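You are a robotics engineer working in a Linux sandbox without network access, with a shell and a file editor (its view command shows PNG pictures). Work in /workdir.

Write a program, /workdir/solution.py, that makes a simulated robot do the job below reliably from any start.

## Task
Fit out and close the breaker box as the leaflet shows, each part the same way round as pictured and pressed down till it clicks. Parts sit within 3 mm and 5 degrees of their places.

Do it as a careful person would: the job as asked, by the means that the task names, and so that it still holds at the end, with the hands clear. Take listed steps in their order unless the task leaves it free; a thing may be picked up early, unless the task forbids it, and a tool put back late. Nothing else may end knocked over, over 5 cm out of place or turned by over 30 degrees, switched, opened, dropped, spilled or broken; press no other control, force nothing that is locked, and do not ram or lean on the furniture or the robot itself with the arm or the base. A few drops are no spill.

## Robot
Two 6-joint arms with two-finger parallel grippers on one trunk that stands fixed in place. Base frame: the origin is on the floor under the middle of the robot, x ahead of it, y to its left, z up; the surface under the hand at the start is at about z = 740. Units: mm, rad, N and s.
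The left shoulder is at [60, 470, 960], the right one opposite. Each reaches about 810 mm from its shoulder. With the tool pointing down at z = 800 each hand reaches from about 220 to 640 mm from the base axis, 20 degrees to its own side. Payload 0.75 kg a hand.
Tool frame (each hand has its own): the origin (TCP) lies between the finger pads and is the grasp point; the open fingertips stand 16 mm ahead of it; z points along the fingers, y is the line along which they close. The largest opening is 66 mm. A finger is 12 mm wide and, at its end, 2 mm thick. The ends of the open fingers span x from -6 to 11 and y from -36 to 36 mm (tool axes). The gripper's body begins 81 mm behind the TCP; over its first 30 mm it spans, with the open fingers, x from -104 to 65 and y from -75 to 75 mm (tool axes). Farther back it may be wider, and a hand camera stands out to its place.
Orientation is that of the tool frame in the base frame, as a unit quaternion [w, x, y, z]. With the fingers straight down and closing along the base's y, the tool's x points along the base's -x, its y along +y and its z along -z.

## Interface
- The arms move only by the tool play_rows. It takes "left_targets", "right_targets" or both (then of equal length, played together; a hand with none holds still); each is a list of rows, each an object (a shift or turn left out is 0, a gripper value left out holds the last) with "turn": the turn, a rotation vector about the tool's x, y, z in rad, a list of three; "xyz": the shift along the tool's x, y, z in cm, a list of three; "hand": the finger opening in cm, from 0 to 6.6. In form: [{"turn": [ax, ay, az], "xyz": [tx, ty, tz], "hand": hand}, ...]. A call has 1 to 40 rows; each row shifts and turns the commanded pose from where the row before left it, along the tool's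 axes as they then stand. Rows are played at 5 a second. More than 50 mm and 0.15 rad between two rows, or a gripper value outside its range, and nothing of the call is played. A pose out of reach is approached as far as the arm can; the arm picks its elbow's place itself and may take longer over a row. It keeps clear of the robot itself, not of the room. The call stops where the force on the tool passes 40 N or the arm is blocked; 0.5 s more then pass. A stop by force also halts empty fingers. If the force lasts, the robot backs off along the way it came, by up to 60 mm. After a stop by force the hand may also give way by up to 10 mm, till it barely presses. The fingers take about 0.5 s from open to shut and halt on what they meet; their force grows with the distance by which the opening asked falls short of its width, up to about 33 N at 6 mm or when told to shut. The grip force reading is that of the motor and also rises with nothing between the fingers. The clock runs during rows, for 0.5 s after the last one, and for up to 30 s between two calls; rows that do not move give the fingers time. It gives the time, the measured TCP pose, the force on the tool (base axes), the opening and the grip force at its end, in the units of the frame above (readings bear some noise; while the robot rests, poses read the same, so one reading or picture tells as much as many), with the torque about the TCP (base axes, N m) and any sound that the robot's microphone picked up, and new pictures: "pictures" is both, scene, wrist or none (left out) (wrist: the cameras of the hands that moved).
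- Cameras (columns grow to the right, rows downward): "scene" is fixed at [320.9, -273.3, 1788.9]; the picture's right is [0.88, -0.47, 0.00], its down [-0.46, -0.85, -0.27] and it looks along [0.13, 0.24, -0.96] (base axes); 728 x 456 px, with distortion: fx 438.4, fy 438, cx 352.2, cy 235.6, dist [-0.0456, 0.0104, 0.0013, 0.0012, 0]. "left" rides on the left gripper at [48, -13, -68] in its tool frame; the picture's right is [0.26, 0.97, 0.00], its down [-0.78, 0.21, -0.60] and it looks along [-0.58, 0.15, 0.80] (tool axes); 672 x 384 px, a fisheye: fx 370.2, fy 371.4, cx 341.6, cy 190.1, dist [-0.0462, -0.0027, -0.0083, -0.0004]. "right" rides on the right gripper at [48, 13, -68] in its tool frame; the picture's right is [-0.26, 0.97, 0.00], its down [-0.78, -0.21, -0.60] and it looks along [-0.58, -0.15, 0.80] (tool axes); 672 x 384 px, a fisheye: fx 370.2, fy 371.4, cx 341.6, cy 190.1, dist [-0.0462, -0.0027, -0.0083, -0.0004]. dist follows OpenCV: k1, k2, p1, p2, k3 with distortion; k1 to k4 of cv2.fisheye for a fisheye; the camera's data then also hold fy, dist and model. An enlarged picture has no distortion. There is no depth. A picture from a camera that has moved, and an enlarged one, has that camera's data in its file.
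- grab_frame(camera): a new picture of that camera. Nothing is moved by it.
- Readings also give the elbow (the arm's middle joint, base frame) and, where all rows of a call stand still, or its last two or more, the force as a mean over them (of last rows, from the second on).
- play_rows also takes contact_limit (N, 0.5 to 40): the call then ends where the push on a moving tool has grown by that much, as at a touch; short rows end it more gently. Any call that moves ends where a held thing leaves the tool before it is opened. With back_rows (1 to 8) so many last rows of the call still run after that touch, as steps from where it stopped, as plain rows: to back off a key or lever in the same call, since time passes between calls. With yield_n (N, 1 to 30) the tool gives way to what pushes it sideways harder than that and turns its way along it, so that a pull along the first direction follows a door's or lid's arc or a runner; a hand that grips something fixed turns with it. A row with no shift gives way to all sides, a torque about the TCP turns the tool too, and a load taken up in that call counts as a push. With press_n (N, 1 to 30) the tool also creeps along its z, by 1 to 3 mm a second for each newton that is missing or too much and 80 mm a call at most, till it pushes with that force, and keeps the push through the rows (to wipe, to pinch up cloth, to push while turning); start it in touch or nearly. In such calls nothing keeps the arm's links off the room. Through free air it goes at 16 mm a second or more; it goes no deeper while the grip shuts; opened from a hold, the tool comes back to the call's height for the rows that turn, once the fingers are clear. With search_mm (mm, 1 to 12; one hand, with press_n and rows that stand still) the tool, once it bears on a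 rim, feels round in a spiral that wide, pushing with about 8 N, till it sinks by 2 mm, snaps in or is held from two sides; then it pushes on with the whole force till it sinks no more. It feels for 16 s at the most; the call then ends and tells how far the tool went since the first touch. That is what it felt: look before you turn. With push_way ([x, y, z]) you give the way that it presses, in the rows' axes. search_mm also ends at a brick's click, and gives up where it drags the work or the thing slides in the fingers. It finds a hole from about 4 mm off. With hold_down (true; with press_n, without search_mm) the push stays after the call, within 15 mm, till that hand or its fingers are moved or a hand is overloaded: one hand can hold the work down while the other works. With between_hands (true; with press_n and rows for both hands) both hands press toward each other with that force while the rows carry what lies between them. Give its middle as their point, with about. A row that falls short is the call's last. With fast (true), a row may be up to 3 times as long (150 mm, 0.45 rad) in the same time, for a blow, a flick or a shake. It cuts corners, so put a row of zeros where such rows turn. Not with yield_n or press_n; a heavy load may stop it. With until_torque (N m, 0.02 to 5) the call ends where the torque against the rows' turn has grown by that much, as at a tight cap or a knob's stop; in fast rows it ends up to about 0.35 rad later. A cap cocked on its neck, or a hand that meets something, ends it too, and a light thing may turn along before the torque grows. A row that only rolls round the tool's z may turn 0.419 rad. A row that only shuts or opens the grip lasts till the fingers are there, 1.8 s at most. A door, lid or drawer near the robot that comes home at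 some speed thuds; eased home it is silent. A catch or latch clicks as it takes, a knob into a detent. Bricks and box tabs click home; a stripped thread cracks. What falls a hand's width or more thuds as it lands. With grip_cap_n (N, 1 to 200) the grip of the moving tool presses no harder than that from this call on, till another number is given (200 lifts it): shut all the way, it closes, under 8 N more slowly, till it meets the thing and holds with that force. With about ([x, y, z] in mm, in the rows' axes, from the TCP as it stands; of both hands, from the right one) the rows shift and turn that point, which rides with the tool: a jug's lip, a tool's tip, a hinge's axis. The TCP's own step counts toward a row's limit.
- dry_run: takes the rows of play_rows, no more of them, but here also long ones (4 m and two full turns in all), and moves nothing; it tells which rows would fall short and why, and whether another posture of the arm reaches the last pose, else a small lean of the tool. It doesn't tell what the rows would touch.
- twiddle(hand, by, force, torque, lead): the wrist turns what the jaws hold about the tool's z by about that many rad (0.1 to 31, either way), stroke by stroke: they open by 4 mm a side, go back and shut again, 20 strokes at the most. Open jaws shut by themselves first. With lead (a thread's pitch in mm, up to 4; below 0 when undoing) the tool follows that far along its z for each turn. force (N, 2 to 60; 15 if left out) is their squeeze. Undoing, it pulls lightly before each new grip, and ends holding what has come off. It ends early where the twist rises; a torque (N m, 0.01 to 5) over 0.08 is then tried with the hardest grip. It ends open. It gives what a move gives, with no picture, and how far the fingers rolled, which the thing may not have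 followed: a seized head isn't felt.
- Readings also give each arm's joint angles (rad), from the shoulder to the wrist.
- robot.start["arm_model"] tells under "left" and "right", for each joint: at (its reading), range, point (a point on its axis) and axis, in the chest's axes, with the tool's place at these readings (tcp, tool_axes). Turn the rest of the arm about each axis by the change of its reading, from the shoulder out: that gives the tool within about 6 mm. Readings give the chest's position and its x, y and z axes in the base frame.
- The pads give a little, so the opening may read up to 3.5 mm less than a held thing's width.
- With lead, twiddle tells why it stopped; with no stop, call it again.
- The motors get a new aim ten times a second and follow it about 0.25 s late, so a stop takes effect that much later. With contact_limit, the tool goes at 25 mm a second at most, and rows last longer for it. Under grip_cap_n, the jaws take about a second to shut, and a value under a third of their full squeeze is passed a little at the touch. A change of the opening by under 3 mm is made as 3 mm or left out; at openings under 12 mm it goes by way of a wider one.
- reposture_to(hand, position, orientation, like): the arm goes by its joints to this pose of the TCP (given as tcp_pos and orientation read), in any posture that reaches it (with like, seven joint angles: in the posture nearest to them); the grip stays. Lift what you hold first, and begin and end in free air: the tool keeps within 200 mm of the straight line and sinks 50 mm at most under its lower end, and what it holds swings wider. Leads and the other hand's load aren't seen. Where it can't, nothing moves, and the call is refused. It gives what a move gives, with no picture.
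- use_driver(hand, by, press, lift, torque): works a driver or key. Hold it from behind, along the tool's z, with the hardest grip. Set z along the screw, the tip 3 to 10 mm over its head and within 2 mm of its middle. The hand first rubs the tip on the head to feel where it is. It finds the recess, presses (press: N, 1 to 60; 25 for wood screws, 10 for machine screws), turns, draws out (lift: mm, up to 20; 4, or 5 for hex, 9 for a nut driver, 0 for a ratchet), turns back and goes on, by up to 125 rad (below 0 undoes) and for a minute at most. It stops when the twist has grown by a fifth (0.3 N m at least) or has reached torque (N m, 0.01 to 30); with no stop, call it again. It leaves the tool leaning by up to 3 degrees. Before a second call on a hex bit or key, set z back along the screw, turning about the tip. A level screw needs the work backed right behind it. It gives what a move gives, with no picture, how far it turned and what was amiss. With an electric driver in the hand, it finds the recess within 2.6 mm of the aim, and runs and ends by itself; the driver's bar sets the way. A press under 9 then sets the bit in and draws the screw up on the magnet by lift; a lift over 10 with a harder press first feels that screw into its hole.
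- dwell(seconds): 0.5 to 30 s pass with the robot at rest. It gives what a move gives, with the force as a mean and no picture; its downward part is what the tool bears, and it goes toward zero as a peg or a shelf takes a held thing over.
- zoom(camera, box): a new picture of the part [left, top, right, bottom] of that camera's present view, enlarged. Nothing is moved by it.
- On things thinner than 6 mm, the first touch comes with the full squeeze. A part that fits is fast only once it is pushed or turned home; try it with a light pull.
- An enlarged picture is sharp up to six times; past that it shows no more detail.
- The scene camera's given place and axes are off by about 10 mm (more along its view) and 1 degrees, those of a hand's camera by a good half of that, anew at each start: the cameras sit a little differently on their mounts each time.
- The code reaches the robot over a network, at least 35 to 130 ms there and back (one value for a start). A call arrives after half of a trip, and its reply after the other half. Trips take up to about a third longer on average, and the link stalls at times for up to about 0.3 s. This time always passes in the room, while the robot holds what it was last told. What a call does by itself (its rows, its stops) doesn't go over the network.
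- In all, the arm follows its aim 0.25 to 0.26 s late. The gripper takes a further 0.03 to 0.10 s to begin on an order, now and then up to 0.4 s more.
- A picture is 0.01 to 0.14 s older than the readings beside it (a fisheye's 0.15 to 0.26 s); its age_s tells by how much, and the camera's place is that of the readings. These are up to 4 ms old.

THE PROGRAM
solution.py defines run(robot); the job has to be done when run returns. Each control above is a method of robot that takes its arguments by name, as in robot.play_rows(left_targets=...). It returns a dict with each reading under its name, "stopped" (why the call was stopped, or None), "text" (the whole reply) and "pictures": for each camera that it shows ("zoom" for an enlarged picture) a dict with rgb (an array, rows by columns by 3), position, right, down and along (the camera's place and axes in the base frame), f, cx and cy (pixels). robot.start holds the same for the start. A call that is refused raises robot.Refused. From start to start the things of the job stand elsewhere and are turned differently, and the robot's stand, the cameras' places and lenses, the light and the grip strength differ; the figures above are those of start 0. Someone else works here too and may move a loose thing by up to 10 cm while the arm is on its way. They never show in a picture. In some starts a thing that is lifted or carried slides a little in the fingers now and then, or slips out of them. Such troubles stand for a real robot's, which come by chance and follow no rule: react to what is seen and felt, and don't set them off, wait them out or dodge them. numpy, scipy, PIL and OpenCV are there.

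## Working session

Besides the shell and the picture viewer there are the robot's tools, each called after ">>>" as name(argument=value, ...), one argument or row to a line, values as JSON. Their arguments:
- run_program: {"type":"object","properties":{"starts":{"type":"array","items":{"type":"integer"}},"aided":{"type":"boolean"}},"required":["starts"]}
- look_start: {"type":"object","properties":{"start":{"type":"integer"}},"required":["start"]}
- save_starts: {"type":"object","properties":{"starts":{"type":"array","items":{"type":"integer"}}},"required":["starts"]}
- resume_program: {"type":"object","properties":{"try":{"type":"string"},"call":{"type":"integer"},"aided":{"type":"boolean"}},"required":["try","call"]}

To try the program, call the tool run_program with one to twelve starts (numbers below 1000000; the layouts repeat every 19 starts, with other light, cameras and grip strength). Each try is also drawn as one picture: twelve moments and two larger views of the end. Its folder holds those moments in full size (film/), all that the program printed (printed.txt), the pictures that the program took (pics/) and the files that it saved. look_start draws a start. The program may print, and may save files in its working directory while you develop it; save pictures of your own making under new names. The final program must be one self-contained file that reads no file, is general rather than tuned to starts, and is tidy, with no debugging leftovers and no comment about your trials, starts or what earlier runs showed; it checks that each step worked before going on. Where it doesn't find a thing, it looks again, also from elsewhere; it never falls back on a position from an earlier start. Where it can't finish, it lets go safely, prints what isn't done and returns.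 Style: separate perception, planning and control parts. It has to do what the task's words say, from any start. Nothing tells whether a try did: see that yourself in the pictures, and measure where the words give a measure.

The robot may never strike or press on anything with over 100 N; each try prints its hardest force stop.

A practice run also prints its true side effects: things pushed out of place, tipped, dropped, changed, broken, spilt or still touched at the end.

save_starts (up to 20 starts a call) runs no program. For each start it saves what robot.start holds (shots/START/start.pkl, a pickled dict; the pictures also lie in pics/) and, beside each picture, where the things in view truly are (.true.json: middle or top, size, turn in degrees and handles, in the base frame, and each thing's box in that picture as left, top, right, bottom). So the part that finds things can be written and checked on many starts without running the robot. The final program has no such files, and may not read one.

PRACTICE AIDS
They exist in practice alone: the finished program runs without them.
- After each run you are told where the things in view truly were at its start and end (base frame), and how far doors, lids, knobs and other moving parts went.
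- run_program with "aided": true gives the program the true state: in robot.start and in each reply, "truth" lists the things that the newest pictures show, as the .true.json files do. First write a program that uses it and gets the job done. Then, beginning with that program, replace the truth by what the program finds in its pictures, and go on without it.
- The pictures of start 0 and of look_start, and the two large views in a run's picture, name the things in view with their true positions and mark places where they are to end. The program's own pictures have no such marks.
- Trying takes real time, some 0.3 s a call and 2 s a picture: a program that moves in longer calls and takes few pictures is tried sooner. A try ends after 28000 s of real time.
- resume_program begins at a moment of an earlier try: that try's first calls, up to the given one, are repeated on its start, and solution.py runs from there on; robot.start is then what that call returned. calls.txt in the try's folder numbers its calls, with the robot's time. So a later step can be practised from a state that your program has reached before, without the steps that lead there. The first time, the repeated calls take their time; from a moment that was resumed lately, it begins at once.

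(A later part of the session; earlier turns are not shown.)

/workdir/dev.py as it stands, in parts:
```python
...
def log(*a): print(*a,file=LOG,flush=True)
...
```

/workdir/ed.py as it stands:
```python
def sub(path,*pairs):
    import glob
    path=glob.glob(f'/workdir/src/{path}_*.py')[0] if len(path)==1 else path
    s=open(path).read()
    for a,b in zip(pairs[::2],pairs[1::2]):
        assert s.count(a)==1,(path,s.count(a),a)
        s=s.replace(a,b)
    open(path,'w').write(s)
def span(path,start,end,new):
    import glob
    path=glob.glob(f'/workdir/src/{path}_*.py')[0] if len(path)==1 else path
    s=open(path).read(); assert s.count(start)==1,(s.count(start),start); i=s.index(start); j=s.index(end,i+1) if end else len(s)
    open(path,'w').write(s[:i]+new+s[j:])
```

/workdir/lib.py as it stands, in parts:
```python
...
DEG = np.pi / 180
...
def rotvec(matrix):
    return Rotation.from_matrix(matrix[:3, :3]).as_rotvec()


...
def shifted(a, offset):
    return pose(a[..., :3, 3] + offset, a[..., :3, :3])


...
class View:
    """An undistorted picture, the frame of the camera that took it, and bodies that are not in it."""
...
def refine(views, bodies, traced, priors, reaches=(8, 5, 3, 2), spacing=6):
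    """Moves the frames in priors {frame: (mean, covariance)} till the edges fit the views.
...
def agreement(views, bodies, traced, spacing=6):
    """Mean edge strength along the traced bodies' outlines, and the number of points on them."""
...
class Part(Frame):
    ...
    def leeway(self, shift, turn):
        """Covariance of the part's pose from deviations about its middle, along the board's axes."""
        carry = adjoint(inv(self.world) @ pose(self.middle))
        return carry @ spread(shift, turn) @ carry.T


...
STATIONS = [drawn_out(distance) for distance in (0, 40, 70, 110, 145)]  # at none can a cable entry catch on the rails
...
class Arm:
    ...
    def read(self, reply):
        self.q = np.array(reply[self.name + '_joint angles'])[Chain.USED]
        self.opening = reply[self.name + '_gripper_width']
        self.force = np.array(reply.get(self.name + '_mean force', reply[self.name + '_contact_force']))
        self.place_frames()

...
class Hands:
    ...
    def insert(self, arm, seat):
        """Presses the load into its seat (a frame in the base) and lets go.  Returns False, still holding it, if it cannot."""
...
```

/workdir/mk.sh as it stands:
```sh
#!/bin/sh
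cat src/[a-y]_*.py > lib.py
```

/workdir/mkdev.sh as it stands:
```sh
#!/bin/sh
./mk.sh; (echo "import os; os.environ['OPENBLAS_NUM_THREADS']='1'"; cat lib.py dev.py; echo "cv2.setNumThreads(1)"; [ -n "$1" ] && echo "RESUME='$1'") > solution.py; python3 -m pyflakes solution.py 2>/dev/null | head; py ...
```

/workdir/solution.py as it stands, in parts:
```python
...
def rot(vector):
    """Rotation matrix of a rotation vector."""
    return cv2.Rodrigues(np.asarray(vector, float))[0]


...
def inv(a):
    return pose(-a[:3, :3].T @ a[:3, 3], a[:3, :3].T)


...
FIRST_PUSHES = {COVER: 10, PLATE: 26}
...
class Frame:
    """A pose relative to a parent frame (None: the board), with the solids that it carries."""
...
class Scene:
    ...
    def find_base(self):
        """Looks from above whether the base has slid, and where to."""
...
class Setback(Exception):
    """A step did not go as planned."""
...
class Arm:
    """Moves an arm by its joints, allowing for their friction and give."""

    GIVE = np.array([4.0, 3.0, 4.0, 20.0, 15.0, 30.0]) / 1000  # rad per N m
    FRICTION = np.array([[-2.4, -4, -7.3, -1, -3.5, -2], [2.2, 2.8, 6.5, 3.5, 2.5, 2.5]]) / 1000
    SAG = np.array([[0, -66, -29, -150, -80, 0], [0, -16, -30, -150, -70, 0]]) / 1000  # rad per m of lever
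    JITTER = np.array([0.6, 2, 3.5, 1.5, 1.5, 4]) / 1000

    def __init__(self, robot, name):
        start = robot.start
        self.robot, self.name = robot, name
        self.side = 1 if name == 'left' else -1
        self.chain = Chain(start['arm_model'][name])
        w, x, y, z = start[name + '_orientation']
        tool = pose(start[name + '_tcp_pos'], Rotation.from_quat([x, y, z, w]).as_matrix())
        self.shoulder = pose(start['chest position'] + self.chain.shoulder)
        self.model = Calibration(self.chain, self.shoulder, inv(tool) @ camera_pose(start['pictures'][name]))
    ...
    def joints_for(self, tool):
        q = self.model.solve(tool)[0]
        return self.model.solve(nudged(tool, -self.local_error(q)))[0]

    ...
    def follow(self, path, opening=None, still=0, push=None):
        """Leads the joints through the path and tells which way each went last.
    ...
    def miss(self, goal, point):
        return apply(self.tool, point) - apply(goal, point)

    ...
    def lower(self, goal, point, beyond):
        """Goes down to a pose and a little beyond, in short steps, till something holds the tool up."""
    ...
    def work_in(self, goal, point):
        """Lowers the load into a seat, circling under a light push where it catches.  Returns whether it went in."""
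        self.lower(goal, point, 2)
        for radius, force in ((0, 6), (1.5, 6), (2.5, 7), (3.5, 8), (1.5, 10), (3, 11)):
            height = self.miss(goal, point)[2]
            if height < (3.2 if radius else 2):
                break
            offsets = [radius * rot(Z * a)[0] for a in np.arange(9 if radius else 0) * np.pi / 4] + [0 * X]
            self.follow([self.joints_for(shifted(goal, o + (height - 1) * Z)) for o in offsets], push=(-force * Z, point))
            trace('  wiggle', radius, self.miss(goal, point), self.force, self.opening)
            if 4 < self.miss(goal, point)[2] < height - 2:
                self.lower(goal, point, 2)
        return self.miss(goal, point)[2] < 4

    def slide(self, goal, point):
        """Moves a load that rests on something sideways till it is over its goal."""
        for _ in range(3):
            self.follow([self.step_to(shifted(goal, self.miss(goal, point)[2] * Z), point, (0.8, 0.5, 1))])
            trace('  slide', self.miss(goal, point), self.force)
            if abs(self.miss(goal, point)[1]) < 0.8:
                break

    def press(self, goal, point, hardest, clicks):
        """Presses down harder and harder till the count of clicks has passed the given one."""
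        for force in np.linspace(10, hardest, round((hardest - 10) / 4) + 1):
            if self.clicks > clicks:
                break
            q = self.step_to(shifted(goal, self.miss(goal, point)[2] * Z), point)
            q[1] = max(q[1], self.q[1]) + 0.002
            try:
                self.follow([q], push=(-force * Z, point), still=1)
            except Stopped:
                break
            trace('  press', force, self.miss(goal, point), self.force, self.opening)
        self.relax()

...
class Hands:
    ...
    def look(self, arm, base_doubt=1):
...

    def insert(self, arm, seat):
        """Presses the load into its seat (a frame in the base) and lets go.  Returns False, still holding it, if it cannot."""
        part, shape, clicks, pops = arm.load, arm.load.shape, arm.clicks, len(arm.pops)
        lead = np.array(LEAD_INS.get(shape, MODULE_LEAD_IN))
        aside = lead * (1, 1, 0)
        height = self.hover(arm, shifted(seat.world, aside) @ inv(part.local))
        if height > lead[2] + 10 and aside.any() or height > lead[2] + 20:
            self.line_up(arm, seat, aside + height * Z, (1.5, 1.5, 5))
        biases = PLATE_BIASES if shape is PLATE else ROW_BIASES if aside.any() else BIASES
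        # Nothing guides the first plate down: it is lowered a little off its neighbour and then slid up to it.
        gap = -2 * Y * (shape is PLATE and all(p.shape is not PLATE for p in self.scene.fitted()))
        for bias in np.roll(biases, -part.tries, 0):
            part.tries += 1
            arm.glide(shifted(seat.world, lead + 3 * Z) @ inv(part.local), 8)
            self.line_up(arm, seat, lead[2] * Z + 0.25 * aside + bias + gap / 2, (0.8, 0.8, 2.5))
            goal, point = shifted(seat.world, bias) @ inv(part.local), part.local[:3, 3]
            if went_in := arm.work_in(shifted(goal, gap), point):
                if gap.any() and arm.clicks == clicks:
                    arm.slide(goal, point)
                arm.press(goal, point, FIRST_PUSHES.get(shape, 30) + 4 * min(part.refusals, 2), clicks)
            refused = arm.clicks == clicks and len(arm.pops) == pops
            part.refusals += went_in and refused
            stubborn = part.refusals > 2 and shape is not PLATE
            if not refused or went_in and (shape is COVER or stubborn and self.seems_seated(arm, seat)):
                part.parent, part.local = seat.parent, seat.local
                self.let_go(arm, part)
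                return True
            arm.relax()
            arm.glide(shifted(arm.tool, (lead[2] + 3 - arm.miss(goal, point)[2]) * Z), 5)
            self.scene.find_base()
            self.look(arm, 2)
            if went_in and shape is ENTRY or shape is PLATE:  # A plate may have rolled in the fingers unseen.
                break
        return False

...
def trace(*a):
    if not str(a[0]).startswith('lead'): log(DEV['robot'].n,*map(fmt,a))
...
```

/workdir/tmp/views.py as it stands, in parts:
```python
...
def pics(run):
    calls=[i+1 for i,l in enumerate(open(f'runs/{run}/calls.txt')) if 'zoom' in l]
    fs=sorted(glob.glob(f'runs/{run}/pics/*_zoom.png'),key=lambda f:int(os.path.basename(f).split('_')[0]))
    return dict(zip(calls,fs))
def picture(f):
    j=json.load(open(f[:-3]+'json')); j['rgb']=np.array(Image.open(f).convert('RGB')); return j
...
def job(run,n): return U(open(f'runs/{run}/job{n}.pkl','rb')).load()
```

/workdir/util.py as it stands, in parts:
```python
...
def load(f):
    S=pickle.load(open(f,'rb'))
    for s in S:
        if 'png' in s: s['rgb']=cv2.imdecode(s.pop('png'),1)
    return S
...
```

```bash
cd /workdir && cat > tmp/x.py <<'E'
import sys; sys.path.insert(0,'/workdir')
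exec(open('tmp/views.py').read())
lib.trace=lambda *a:None
j=job('049_start191',98); sc=j.scene
P=pics('046_start191'); ks=sorted(P)
pairs=[k for k in ks if k-1 in P and k+1 not in P and k-2 not in P and 400<k<1000]
print(pairs)
fitted=sc.fitted()
sc.base.local=STATIONS[2]
for k in pairs:
    v=View(picture(P[k]),sc.camera)
    best=[]
    for n in range(4,12):
        bodies=[sc.board,sc.base]+fitted[:n]; b0=sc.base.local
        for dx in (0,-6):
            sc.base.local=shifted(b0,dx*X)
            refine([v],bodies,bodies[1:],{sc.base:(sc.base.local,sc.base.leeway((5,5,1),(0.3,2,3)))},(16,12,8,8,5,3,2))
            best.append((agreement([v],bodies,bodies[1:])[0],n,sc.base.local))
        sc.base.local=b0
    f,n,sc.base.local=max(best,key=lambda b:b[0])
    print(k,n,round(f,2),sc.base.local[:3,3],rotvec(sc.base.local)/DEG)
E
./mk.sh; python3 - < tmp/x.py
```

```text
[455, 519, 558, 667, 704, 746, 824, 898, 969]
455 4 0.34 [-15.42   0.58   3.49] [0.03 2.19 0.31]
519 4 0.36 [-17.34  -1.03   3.31] [0.08 2.05 1.25]
558 4 0.36 [-18.25  -0.82   3.15] [0.18 1.94 1.32]
667 4 0.36 [-18.01  -0.68   3.19] [0.24 1.95 1.22]
704 4 0.35 [-18.03  -0.5    3.27] [0.28 1.98 1.17]
746 4 0.33 [-20.12   0.72   3.38] [0.34 2.03 0.23]
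824 9 0.36 [-16.67   4.78   4.05] [ 0.18  0.11 -2.02]
898 10 0.47 [-16.62   5.01   4.53] [-0.01  0.17 -2.2 ]
969 11 0.47 [-16.36   5.71   4.57] [-0.14  0.11 -2.6 ]
```

```bash
cd /workdir && sed -n '/^def refit_held/,$p' src/f_scene.py; grep -E "held |way round" runs/049_start191/log.txt | cut -c1-200 | head -20; python3 - <<'E'
import glob,re,collections
import numpy as np
lo=collections.defaultdict(list); held=collections.defaultdict(list)
for f in sum([glob.glob(f'/workdir/runs/{r}_*/log.txt') for r in ('028','029','042','043','044','045')],[]):
    name=None
    for l in open(f):
        w=l.split()
        if '=====' in l: name=' '.join(w[6:])
        elif len(w)>2 and w[1] in('press','wiggle'):
            z=float(re.findall(r'-?\d+\.?\d*',l.split('[')[1])[2]); lo[name,float(w[-1])<2].append((z,f[14:-8],w[0]))
for k,v in sorted(lo.items()): print(k,len(v),sorted(v)[:1],[x[0] for x in sorted(v)[:12]])
E
```

```text
def refit_held(scene, part, view):
    """Finds how a part sits between the fingers, where it can swing and slide, downward above all."""
    others, shape, hand, results = scene.bodies(part), part.shape, part.parent.world, []
    evidence, rng = Evidence(view, others, 5), np.random.default_rng(0)
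    seeds = sunk = pose(np.outer((0, -10, -20, -30), hand[2, :3])) @ part.gripped
    for size in (1, 0.5, 0.25, 0.12):
        steps = rng.normal(size=(800 // len(seeds), len(seeds), 3)) * (6, 22 * DEG, 6) * size
        swings = Rotation.from_rotvec((steps * Y).reshape(-1, 3)).as_matrix().reshape(*steps.shape, 3)
        poses = (pose(TIP + steps * (X + Z), swings) @ pose(-TIP) @ seeds).reshape(-1, 4, 4)
        seeds = poses[np.argsort(-evidence.score(shape, hand @ poses, 1.5))[:10]]
    for start, play in [(part.gripped, 0.6), (seeds[0], 1.5)] + [(placed, 3) for placed in sunk]:
        carry, part.local = adjoint(inv(start) @ pose(TIP)), start
        leeway = carry @ spread((play, 0.4, play), (1, 2 + play, 1)) @ carry.T
        refine([view], others + [part], [part], {part: (start, leeway)}, (12, 8, 5, 3, 2) if play < 2 else (24, 16, 8, 5, 3, 2))
        slide = hand[:3, :3] @ (apply(start, shape.middle) - apply(part.gripped, shape.middle))
        oddness = np.linalg.norm(slide / (25, 25, 25 if slide[2] > 0 else 70)) + apart(start, part.gripped)[1]
        if not results or within_solids(apply_all(inv(part.local)[None], TIP[None]), shape.solids, 4).any():
            results.append((agreement([view], others + [part], [part])[0] / (1 + oddness), part.local))
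    trace('  held', *[r[0] for r in results], '|', *[apart(part.gripped, r[1])[0] for r in results])
    (fit, part.local), (best_fit, best) = results[0], max(results, key=lambda r: r[0])
    if best_fit > 1.25 * fit + 0.03:
        part.local = part.gripped = best
90   way round 0.49 0.46 0.04
98   held 0.52 0.57 | 0.83 1.94
98   way round 0.58 0.37 0.25
103   held 0.37 0.46 | 1.27 1.64
103   way round 0.50 0.36 0.39
107   held 0.34 0.49 | 1.27 1.90
107   way round 0.46 0.36 0.49
141   held 0.04 0.08 | 0.28 3.22
141   way round 0.09 0.11 0.48
145   held 0.08 0.08 | 0.18 0.30
145   way round 0.08 0.10 0.46
163   held 0.10 0.10 | 0.22 0.37
163   way round 0.11 0.11 0.46
170   held 0.09 0.10 | 0.11 0.37
170   way round 0.10 0.11 0.45
194   held 0.13 0.08 0.13 | 0.05 21.03 0.17
194   way round 0.13 0.31 0.27
199   held 0.09 0.10 | 0.15 1.00
199   way round 0.11 0.09 0.29
206   held 0.10 0.10 | 0.43 0.64
('black breaker', False) 449 [(-1.9, '028_start114', '686')] [-1.9, -1.5, -1.3, -1.3, -1.3, -1.3, -1.2, -1.1, -1.0, -1.0, -0.9, -0.9]
('black breaker', True) 59 [(-3.7, '029_start115', '842')] [-3.7, -3.6, -3.6, -3.2, -3.2, -3.1, -3.1, -2.9, -2.8, -2.7, -2.6, -2.6]
('blanking plate', False) 345 [(-4.1, '043_start164', '1496')] [-4.1, -4.0, -3.7, -3.4, -3.4, -3.3, -3.2, -3.2, -3.2, -3.2, -3.0, -2.8]
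('busbar', False) 189 [(-3.8, '044_start172', '1202')] [-3.8, -3.7, -2.7, -2.6, -2.4, -2.4, -2.3, -2.3, -2.2, -2.0, -1.7, -1.6]
('busbar', True) 1 [(-3.0, '028_start118', '626')] [-3.0]
('cable entry', False) 688 [(-6.9, '043_start159', '849')] [-6.9, -6.3, -4.9, -3.2, -3.2, -3.2, -3.0, -2.6, -2.6, -2.5, -2.5, -2.3]
('cover', False) 64 [(-4.3, '044_start178', '651')] [-4.3, -3.7, -3.5, -3.4, -3.3, -3.3, -3.1, -3.1, -2.8, -2.8, -2.3, -2.2]
('cover', True) 199 [(-7.7, '043_start170', '902')] [-7.7, -7.5, -6.8, -6.5, -6.3, -6.2, -6.2, -6.1, -6.1, -6.0, -6.0, -5.9]
('earth bar', False) 194 [(-2.4, '028_start121', '203')] [-2.4, -1.5, -1.5, -1.3, -1.2, -1.2, -1.1, -1.1, -1.1, -1.1, -1.0, -1.0]
('green breaker', False) 410 [(-2.1, '045_start1044', '933')] [-2.1, -1.4, -1.2, -1.1, -1.1, -1.0, -0.9, -0.9, -0.9, -0.9, -0.8, -0.8]
('green breaker', True) 3 [(-1.9, '028_start101', '610')] [-1.9, -1.1, 0.1]
('main switch', False) 259 [(-0.9, '028_start112', '448')] [-0.9, -0.8, -0.7, -0.6, -0.5, -0.5, -0.4, -0.3, -0.3, -0.2, -0.2, 0.0]
('neutral bar', False) 178 [(-2.6, '043_start168', '373')] [-2.6, -1.8, -1.7, -1.7, -1.4, -1.4, -1.3, -1.3, -1.3, -1.0, -1.0, -0.9]
('orange breaker', False) 221 [(-8.5, '045_start182', '774')] [-8.5, -8.4, -1.2, -0.7, -0.6, -0.5, -0.3, -0.3, -0.3, -0.3, -0.2, -0.2]
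('orange breaker', True) 58 [(-5.9, '044_start172', '770')] [-5.9, -5.9, -5.8, -5.6, -5.6, -5.2, -5.1, -5.1, -4.8, -4.6, -4.5, -4.4]
('safety switch', False) 231 [(-1.8, '045_start159', '681')] [-1.8, -0.9, -0.6, -0.6, -0.6, -0.4, -0.4, -0.4, -0.4, -0.4, -0.2, -0.2]
```

```bash
cd /workdir && grep -c "passed its limit" runs/04[2345]_*/log.txt | grep -v ":0"; for r in $(grep -l "passed its limit" runs/04[345]_*/log.txt | head -7); do echo $r; grep -B5 -A5 "passed its limit" $r | cut -c1-130 | tail -14; done
```

```text
runs/042_start1060/log.txt:1
runs/043_start162/log.txt:1
runs/043_start163/log.txt:1
runs/043_start164/log.txt:1
runs/043_start165/log.txt:1
runs/043_start167/log.txt:1
runs/043_start170/log.txt:1
runs/044_start159/log.txt:2
runs/044_start172/log.txt:2
runs/044_start176/log.txt:1
runs/044_start180/log.txt:1
runs/045_start1027/log.txt:1
runs/045_start1044/log.txt:1
runs/045_start1139/log.txt:1
runs/045_start181/log.txt:1
runs/045_start182/log.txt:1
runs/045_start183/log.txt:1
runs/043_start162/log.txt
1035   lower 4.50 [ 0.9 -0.4  6.6] [ 1.4 -0.3  2.8]
1036   lower 2.25 [ 1.4 -0.5  5.3] [ 2.4 -1.3  4.6]
1037   lower 0.00 [ 0.7 -0.2  1.4] [-3.8  3.2  2.4]
1037 at grasp [ 0.7 -0.2  1.4] [-3.8  3.2  2.4]
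1038 gripped 8.00 7.40 [0.3 0.  1.3]
   !! 1039 ['stopped in row 12 (left hand): the force on the tool passed its limit at 40 N (the readings are from after the stop);
1039   haul [0. 0. 0.] [-30.3  -0.8   0.1] [10.  -6.2  4.2] 7.40
1040   haul [ 4.   0.5 -0.1] [-3.8 -0.9  1.2] [-18.5  14.   -3.1] 7.40
1041   haul [ 6.3  1.  -0.8] [-0.9 -1.   1.9] [-12.7   9.   -0.8] 7.40
1042   haul [ 6.8  1.6 -1.9] [-1.  -1.4  1.3] [-23.9  16.8  -2.2] 7.40
1043   haul [ 7.4  2.5 -2.7] [-1.5 -1.2  1.5] [-11.5   6.6  -0.6] 7.40
runs/043_start163/log.txt
1086   lower 5.10 [-0.7 -0.   4.2] [-6.2  3.9  3.3]
1087   lower 2.55 [-0.9  0.3  3.7] [-5.   4.   3.4]
1088   lower 0.00 [0.3 0.1 0.1] [-3.5  3.1  4.1]
1088 at grasp [0.3 0.1 0.1] [-3.5  3.1  4.1]
1089 gripped 8.00 7.60 [-0.2  0.  -0.8]
   !! 1090 ['stopped in row 14 (left hand): the force on the tool passed its limit at 40 N (the readings are from after the stop);
1090   haul [0. 0. 0.] [-43.7  -1.3   2.4] [10.9 -6.4 -1.4] 7.60
1091   haul [ 4.   0.8 -1.4] [-9.9 -2.3  0.2] [-23.1  14.7   3.4] 7.60
1092   haul [ 8.   2.2 -1.5] [-4.6 -2.4  1.5] [-23.9  12.4   1.1] 7.60
1093   haul [10.7  3.6 -2.4] [-4.4 -2.5  0.9] [-22.6  12.1   2.5] 7.60
1094   haul [13.4  5.1 -3. ] [-1.5 -2.   0. ] [-15.1   6.3   0.6] 7.60
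runs/043_start164/log.txt
1507   lower 5.62 [-0.   0.   6.7] [-5.8 -4.2  3.5]
1508   lower 2.81 [0.5 0.4 4.2] [-3.7 -2.5  4.2]
1509   lower 0.00 [0.6 0.5 1.7] [-4.9 -2.3  3.3]
1510 at grasp [0.5 0.2 1.3] [ 0.  -0.6  0.2]
1511 gripped 8.00 7.50 [-0.9  0.7  0.9]
   !! 1512 ['stopped in row 14 (right hand): the force on the tool passed its limit at 40 N (the readings are from after the stop)
1512   haul [0. 0. 0.] [-44.6   0.7   1.2] [16.2  9.  -0.2] 7.50
1513   haul [ 4.  -0.4 -0.7] [-9.3  1.3  1.9] [-26.  -17.3   2.5] 7.50
1514   haul [ 8.  -1.2 -1.9] [-4.   0.7 -0.4] [-22.2 -12.5   0. ] 7.50
1515   haul [10.4 -1.7 -1.6] [-2.7  1.   0.3] [-9.9 -6.4  0.7] 7.50
1516   haul [12.  -2.2 -1.8] [-0.7  1.2  0.5] [-15.   -6.8   0.4] 7.50
runs/043_start165/log.txt
1017   lower 5.15 [-0.8  0.2  5.1] [-3.   2.2  3.1]
1018   lower 2.57 [-0.2 -0.   3.2] [-3.4  3.1  3. ]
1019   lower 0.00 [-0.3  0.2  0.6] [-5.6  4.9  2. ]
1019 at grasp [-0.3  0.2  0.6] [-5.6  4.9  2. ]
1020 gripped 8.00 7.60 [-0.5  0.3 -0.5]
   !! 1021 ['stopped in row 22 (left hand): the force on the tool passed its limit at 40 N (the readings are from after the stop);
1021   haul [0. 0. 0.] [-24.6  -1.    1.9] [ 16.4 -11.9  -0.4] 7.60
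1022   haul [ 4.   0.6 -1.1] [-14.8  -0.7   0.4] [-26.9  20.8   1.8] 7.60
1023   haul [ 8.   1.  -1.4] [-5.2 -1.2  1.8] [-11.6   7.7  -1.5] 7.60
1024   haul [11.1  1.8 -2.4] [-3.8 -1.4  1.5] [-19.9  13.   -3.2] 7.60
1025   haul [13.4  2.6 -3.3] [-3.1 -1.8  2.4] [-21.   12.8  -4. ] 7.60
runs/043_start167/log.txt
903   lower 4.68 [-0.2 -0.   5.3] [-2.9  3.9  2.8]
904   lower 2.34 [-0.4  0.1  2.1] [-4.7  2.7  3.5]
905   lower 0.00 [-0.2 -0.  -0.5] [-4.1  3.2  3.2]
905 at grasp [-0.2 -0.  -0.5] [-4.1  3.2  3.2]
906 gripped 8.00 7.50 [ 0.   0.3 -0.7]
   !! 907 ['stopped in row 11 (left hand): the force on the tool passed its limit at 40 N (the readings are from after the stop); 
907   haul [0. 0. 0.] [-60.6  -0.6   3. ] [ 5.  -4.  -0.5] 7.60
908   haul [ 4.   0.4 -1.8] [-7.5 -1.2  0.4] [-23.2  18.5   0.1] 7.50
909   haul [ 8.   1.1 -2. ] [-2.  -0.7  0.8] [-15.6  10.   -0.7] 7.50
910   haul [ 9.2  1.5 -2.5] [-2.  -0.7  0.8] [-13.9   9.1  -1.7] 7.50
911   haul [10.4  1.9 -3. ] [-1.5 -0.7  0.8] [-19.3  12.4  -0.1] 7.50
runs/043_start170/log.txt
1064   lower 4.62 [ 0.  -0.3  4.5] [-2.9  2.8  2.7]
1065   lower 2.31 [ 1.3 -0.8  4.1] [ 2.4 -2.1  3.6]
1066   lower 0.00 [-0.3 -1.   0.3] [-3.8  2.8  2.6]
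1066 at grasp [-0.3 -1.   0.3] [-3.8  2.8  2.6]
1067 gripped 8.00 7.60 [-1.1  1.1 -2.4]
   !! 1068 ['stopped in row 15 (left hand): the force on the tool passed its limit at 40 N (the readings are from after the stop);
1068   haul [0. 0. 0.] [-52.8  -0.9   1.2] [ 15.6 -11.1   0. ] 7.60
1069   haul [ 4.   0.6 -0.7] [-10.7  -1.2  -0.2] [-24.8  18.3  -2. ] 7.60
1070   haul [ 8.   1.3 -0.6] [-6.5 -1.7  0.4] [-18.9  12.4  -3.1] 7.60
1071   haul [11.9  2.3 -0.8] [-4.3 -1.3  0.4] [-19.4  10.3  -4.6] 7.60
1072   haul [14.5  3.1 -1.1] [-0.6 -1.1  0.9] [-12.7   5.   -3.2] 7.60
runs/044_start159/log.txt
1380 travel right [ 0.  -0.5 -1.8] reach 528.95
1382 glance right 0.54 606 [-0.1  0.2  0.4] base [55.7  0.8  0.1] [-0.1  0.2 -0.1]
1384   lower 4.41 [-0.2 -0.4  4. ] [-5.6 -5.1  3.6]
1385   lower 2.20 [-0.5 -0.8  0.3] [ -7.9 -10.5   4. ]
1385   lower 0.00 [-0.5 -0.8  0.3] [ -7.9 -10.5   4. ]
   !! 1386 ['stopped in row 9 (right hand): the force on the tool passed its limit at 44 N (the readings are from after the stop);
1386 SETBACK the right arm was stopped: stopped in row 9 (right hand): the force on the tool passed its limit at 44 N (the reading
1386 ===== t=1452 real=1738 cpu=347 mem=252 nest
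1390   base? 0.61 0.57 [0.9 0.3 0. ] <base [57.  1. 19.] t0> v1390
1392 travel right [-0.7 -2.3  2.2] reach 361.07
END {'play_rows': array([395. , 700.6]), 'reposture_to': array([48. , 25.1]), 'zoom': array([949. , 640.4])}
```

```bash
cd /workdir && sed -n '/^def plan_stations/,/^def touches/p' src/g_plan.py
```

```text
def plan_stations(scene):
    """For each line of the leaflet, where the base is to stand so that an arm reaches that place well."""
    costs = np.zeros((len(LEAFLET), len(STATIONS)))
    for column, station in enumerate(STATIONS):
        relief = Relief([Part(BASE, station)], scene.fixtures)
        for row, (shape, place) in enumerate(LEAFLET):
            goal = station @ pose(place)
            ways = Room(relief).fitting_costs(scene.arms, grasps_of(shape)._replace(caution=1.3), goal[None])
            best = np.sort(ways, axis=None)[:6]
            costs[row, column] = max(best[0], np.minimum(best, 12).mean())
            relief = Relief([Part(shape, goal)], relief.heights)
    trace('station costs', *costs.T.clip(0, 99).round().astype(int))
    costs = np.maximum(np.minimum(costs, 50) - 2, 0) ** 2 + (0, 0.05, 0.1, 1.5, 8)
    change = np.array([[6 * (a is not b) + 12 * (on_rails(a) != on_rails(b)) for a in STATIONS] for b in STATIONS])
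    ways = [(cost, []) for cost in change[0]]
    for row in costs:
        ways = [min((total + change[old, new] + row[new], way + [new]) for old, (total, way) in enumerate(ways))
                for new in range(len(STATIONS))]
    way = min((total + back, way) for back, (total, way) in zip(change[0], ways))[1]
    return {line: STATIONS[i] for line, i in zip(LEAFLET, way)}


def transfer_to_seat(scene, part, place, station):
    """How a part would get to its place in the base, were that at a station."""
    here, scene.base.local = scene.base.local, station
    room, scene.base.local = Room(scene.relief(part)), here
    return Transfer(room, scene.arms, part, station @ pose(place) @ part.shape.swaps, True)


def plan_fitting(scene, line, station):
    """The transfer of the part that lies best for a line of the leaflet; one that lies in the base goes first."""
    transfers = [transfer_to_seat(scene, part, line[1], station) for part in scene.loose(line[0])]
    return min(transfers, key=lambda t: min(t.cost, 99) - 100 * swept_by_base(station, t.part.middle[:2], 8))


def plan_other_station(scene, line):
    """A station next to where the base is at which a line can be done, or None."""
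    nearest = sorted(STATIONS, key=lambda station: apart(station, scene.base.local)[0])[1:3]
    return next((station for station in nearest if np.isfinite(plan_fitting(scene, line, station).cost)), None)


def plan_clearing(scene, station, stations):
    """A transfer that has to be made before the base goes to a station, or None.

    A part is moved if it lies in the base's way, or if it has to change hands and the base would leave no room for that.
    """
    for (shape, place), its_station in stations.items():
        for part in scene.loose(shape):
            in_the_way = swept_by_base(station, apply(part.world, shape.skin)[:, :2], 4).any()
            if in_the_way or its_station is station and on_rails(station):
                later = transfer_to_seat(scene, part, place, station)
                if in_the_way or later.needs_both_hands():
                    places, onward, _ = later.detours
                    free = ~swept_by_base(scene.base.local, np.stack(apply_all(places, shape.skin)[:2], -1), 10).any(1)
                    places, onward = places[free], onward[free]
                    for slack in (2, 6, 15) + (np.inf,) * bool(in_the_way):
                        good = places[onward <= onward.min(initial=np.inf) + slack]
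                        transfer = Transfer(Room(scene.relief(part)), scene.arms, part, good, False)
                        if np.isfinite(transfer.cost) or np.isinf(slack):
                            return transfer
    return None


def plan_base_hold(scene, handle, station):
    """A hold on the base, or on the cover on it, that serves both here and at the station."""
    grasps, costs = grasps_of(handle.shape), 0
    for base in (scene.base.local, station):
        carry = base @ inv(scene.base.local)
        fitted = [Part(p.shape, carry @ p.world) for p in scene.parts if scene.base in p.chain() and p is not handle]
        room = Room(Relief(fitted, scene.relief(scene.base).heights))
        costs = costs + room.grasp_costs(scene.arms, grasps, carry @ handle.world[None])[0]
    return cheapest_hold(scene.arms, grasps, costs + 0.05 * abs(grasps.tips[:, 1]))


@functools.cache
def touches():
```

```bash
cd /workdir && cat > tmp/x.py <<'E'
import sys; sys.path.insert(0,'/workdir')
from ed import *
sub('h','''circling under a light push where it catches.  Returns whether it went in."""
        self.lower(goal, point, 2)
''','''circling under a light push where it catches.  Returns whether it had to circle."""
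        self.lower(goal, point, 2)
        circled = False
''','''                self.lower(goal, point, 2)
        return self.miss(goal, point)[2] < 4
''','''                self.lower(goal, point, 2)
            circled = radius > 0
        return circled
''','''till the count of clicks has passed the given one."""''','''till the count of clicks has passed the given one, or something gives way."""''',
'''            if self.clicks > clicks:
                break
''','''            if self.clicks > clicks or self.miss(goal, point)[2] < -self.DEEPEST:
                break
''','''    JITTER = np.array([0.6, 2, 3.5, 1.5, 1.5, 4]) / 1000
''','''    JITTER = np.array([0.6, 2, 3.5, 1.5, 1.5, 4]) / 1000
    DEEPEST = 12  # how far a press can take the tool beyond its goal without anything giving way
''')
sub('i','''            goal, point = shifted(seat.world, bias) @ inv(part.local), part.local[:3, 3]
            if went_in := arm.work_in(shifted(goal, gap), point):
                if gap.any() and arm.clicks == clicks:
                    arm.slide(goal, point)
                arm.press(goal, point, FIRST_PUSHES.get(shape, 30) + 4 * min(part.refusals, 2), clicks)
''','''            went_in = self.push_in(arm, Frame(shifted(seat.local, bias), seat.parent), gap, aside.any(), clicks)
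''','''(lead[2] + 3 - arm.miss(goal, point)[2]) * Z), 5)
            self.scene.find_base()
            self.look(arm, 2)
''','''(lead[2] + 3 - (part.world - seat.world)[2, 3]) * Z), 5)
            self.check_base(arm)
''','''    def insert(self, arm, seat):
''','''    def check_base(self, arm):
        """Looks where the base is, which slides easily when a part rubs on it."""
        self.scene.find_base()
        self.look(arm, 2)

    def push_in(self, arm, seat, gap, in_row, clicks):
        """Lowers the load a gap off a seat, slides it up to that and presses.  Returns whether it went in."""
        part = arm.load
        goal, point = seat.world @ inv(part.local), part.local[:3, 3]
        circled = arm.work_in(shifted(goal, gap), point)
        if arm.miss(goal, point)[2] > 4:
            return False
        if arm.clicks == clicks and in_row and (circled or gap.any()):
            if circled:  # A part stays where it clicks, and the busbar needs a row without gaps.
                self.check_base(arm)
                goal, point = seat.world @ inv(part.local), part.local[:3, 3]
                trace('  re-aimed', arm.miss(goal, point), rotvec(goal @ inv(arm.tool)) / DEG)
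            arm.slide(goal, point)
        arm.press(goal, point, FIRST_PUSHES.get(part.shape, 30) + 4 * min(part.refusals, 2), clicks)
        if arm.clicks <= clicks and arm.miss(goal, point)[2] < -arm.DEEPEST:
            raise Setback(f'the {part.shape.name} gave way in the fingers')
        return True

    def insert(self, arm, seat):
''')
E
python3 - < tmp/x.py && diff -r src bak/src045; cat > tmp/hook.py <<'E'

# test hook: on some starts every other module is circled in
START=int(os.getcwd().split('start')[-1])
if START in (191,194,195,196,197):
    plain_work_in=Arm.work_in
    def work_in(self,goal,point):
        c0=self.clicks; c=plain_work_in(self,goal,point)
        if self.load.shape.name.split()[-1] in ('switch','breaker') and self.clicks==c0:
            for radius,force in ((2.5,7),(3.5,8)):
                height=self.miss(goal,point)[2]
                offsets=[radius*rot(Z*a)[0] for a in np.arange(9)*np.pi/4]+[0*X]
                self.follow([self.joints_for(shifted(goal,o+(height-1)*Z)) for o in offsets],push=(-force*Z,point))
                trace('  wiggle',radius,self.miss(goal,point),self.force,self.opening)
            return True
        return c
    Arm.work_in=work_in
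E
./mkdev.sh && cat tmp/hook.py >> solution.py; cp -r src bak/src050; df -h /workdir | tail -1
```

```text
diff -r src/h_arm.py bak/src045/h_arm.py
25d24
<     DEEPEST = 12  # how far a press can take the tool beyond its goal without anything giving way
211c210
<         """Lowers the load into a seat, circling under a light push where it catches.  Returns whether it had to circle."""
---
>         """Lowers the load into a seat, circling under a light push where it catches.  Returns whether it went in."""
213d211
<         circled = False
223,224c221
<             circled = radius > 0
<         return circled
---
>         return self.miss(goal, point)[2] < 4
235c232
<         """Presses down harder and harder till the count of clicks has passed the given one, or something gives way."""
---
>         """Presses down harder and harder till the count of clicks has passed the given one."""
237c234
<             if self.clicks > clicks or self.miss(goal, point)[2] < -self.DEEPEST:
---
>             if self.clicks > clicks:
diff -r src/i_skills.py bak/src045/i_skills.py
231,253d230
<     def check_base(self, arm):
<         """Looks where the base is, which slides easily when a part rubs on it."""
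<         self.scene.find_base()
<         self.look(arm, 2)
< 
<     def push_in(self, arm, seat, gap, in_row, clicks):
<         """Lowers the load a gap off a seat, slides it up to that and presses.  Returns whether it went in."""
<         part = arm.load
<         goal, point = seat.world @ inv(part.local), part.local[:3, 3]
<         circled = arm.work_in(shifted(goal, gap), point)
<         if arm.miss(goal, point)[2] > 4:
<             return False
<         if arm.clicks == clicks and in_row and (circled or gap.any()):
<             if circled:  # A part stays where it clicks, and the busbar needs a row without gaps.
<                 self.check_base(arm)
<                 goal, point = seat.world @ inv(part.local), part.local[:3, 3]
<                 trace('  re-aimed', arm.miss(goal, point), rotvec(goal @ inv(arm.tool)) / DEG)
<             arm.slide(goal, point)
<         arm.press(goal, point, FIRST_PUSHES.get(part.shape, 30) + 4 * min(part.refusals, 2), clicks)
<         if arm.clicks <= clicks and arm.miss(goal, point)[2] < -arm.DEEPEST:
<             raise Setback(f'the {part.shape.name} gave way in the fingers')
<         return True
< 
269c246,250
<             went_in = self.push_in(arm, Frame(shifted(seat.local, bias), seat.parent), gap, aside.any(), clicks)
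---
>             goal, point = shifted(seat.world, bias) @ inv(part.local), part.local[:3, 3]
>             if went_in := arm.work_in(shifted(goal, gap), point):
>                 if gap.any() and arm.clicks == clicks:
>                     arm.slide(goal, point)
>                 arm.press(goal, point, FIRST_PUSHES.get(shape, 30) + 4 * min(part.refusals, 2), clicks)
278,279c259,261
<             arm.glide(shifted(arm.tool, (lead[2] + 3 - (part.world - seat.world)[2, 3]) * Z), 5)
<             self.check_base(arm)
---
>             arm.glide(shifted(arm.tool, (lead[2] + 3 - arm.miss(goal, point)[2]) * Z), 5)
>             self.scene.find_base()
>             self.look(arm, 2)
/dev/vda        252G   26G   56G  32% /
```

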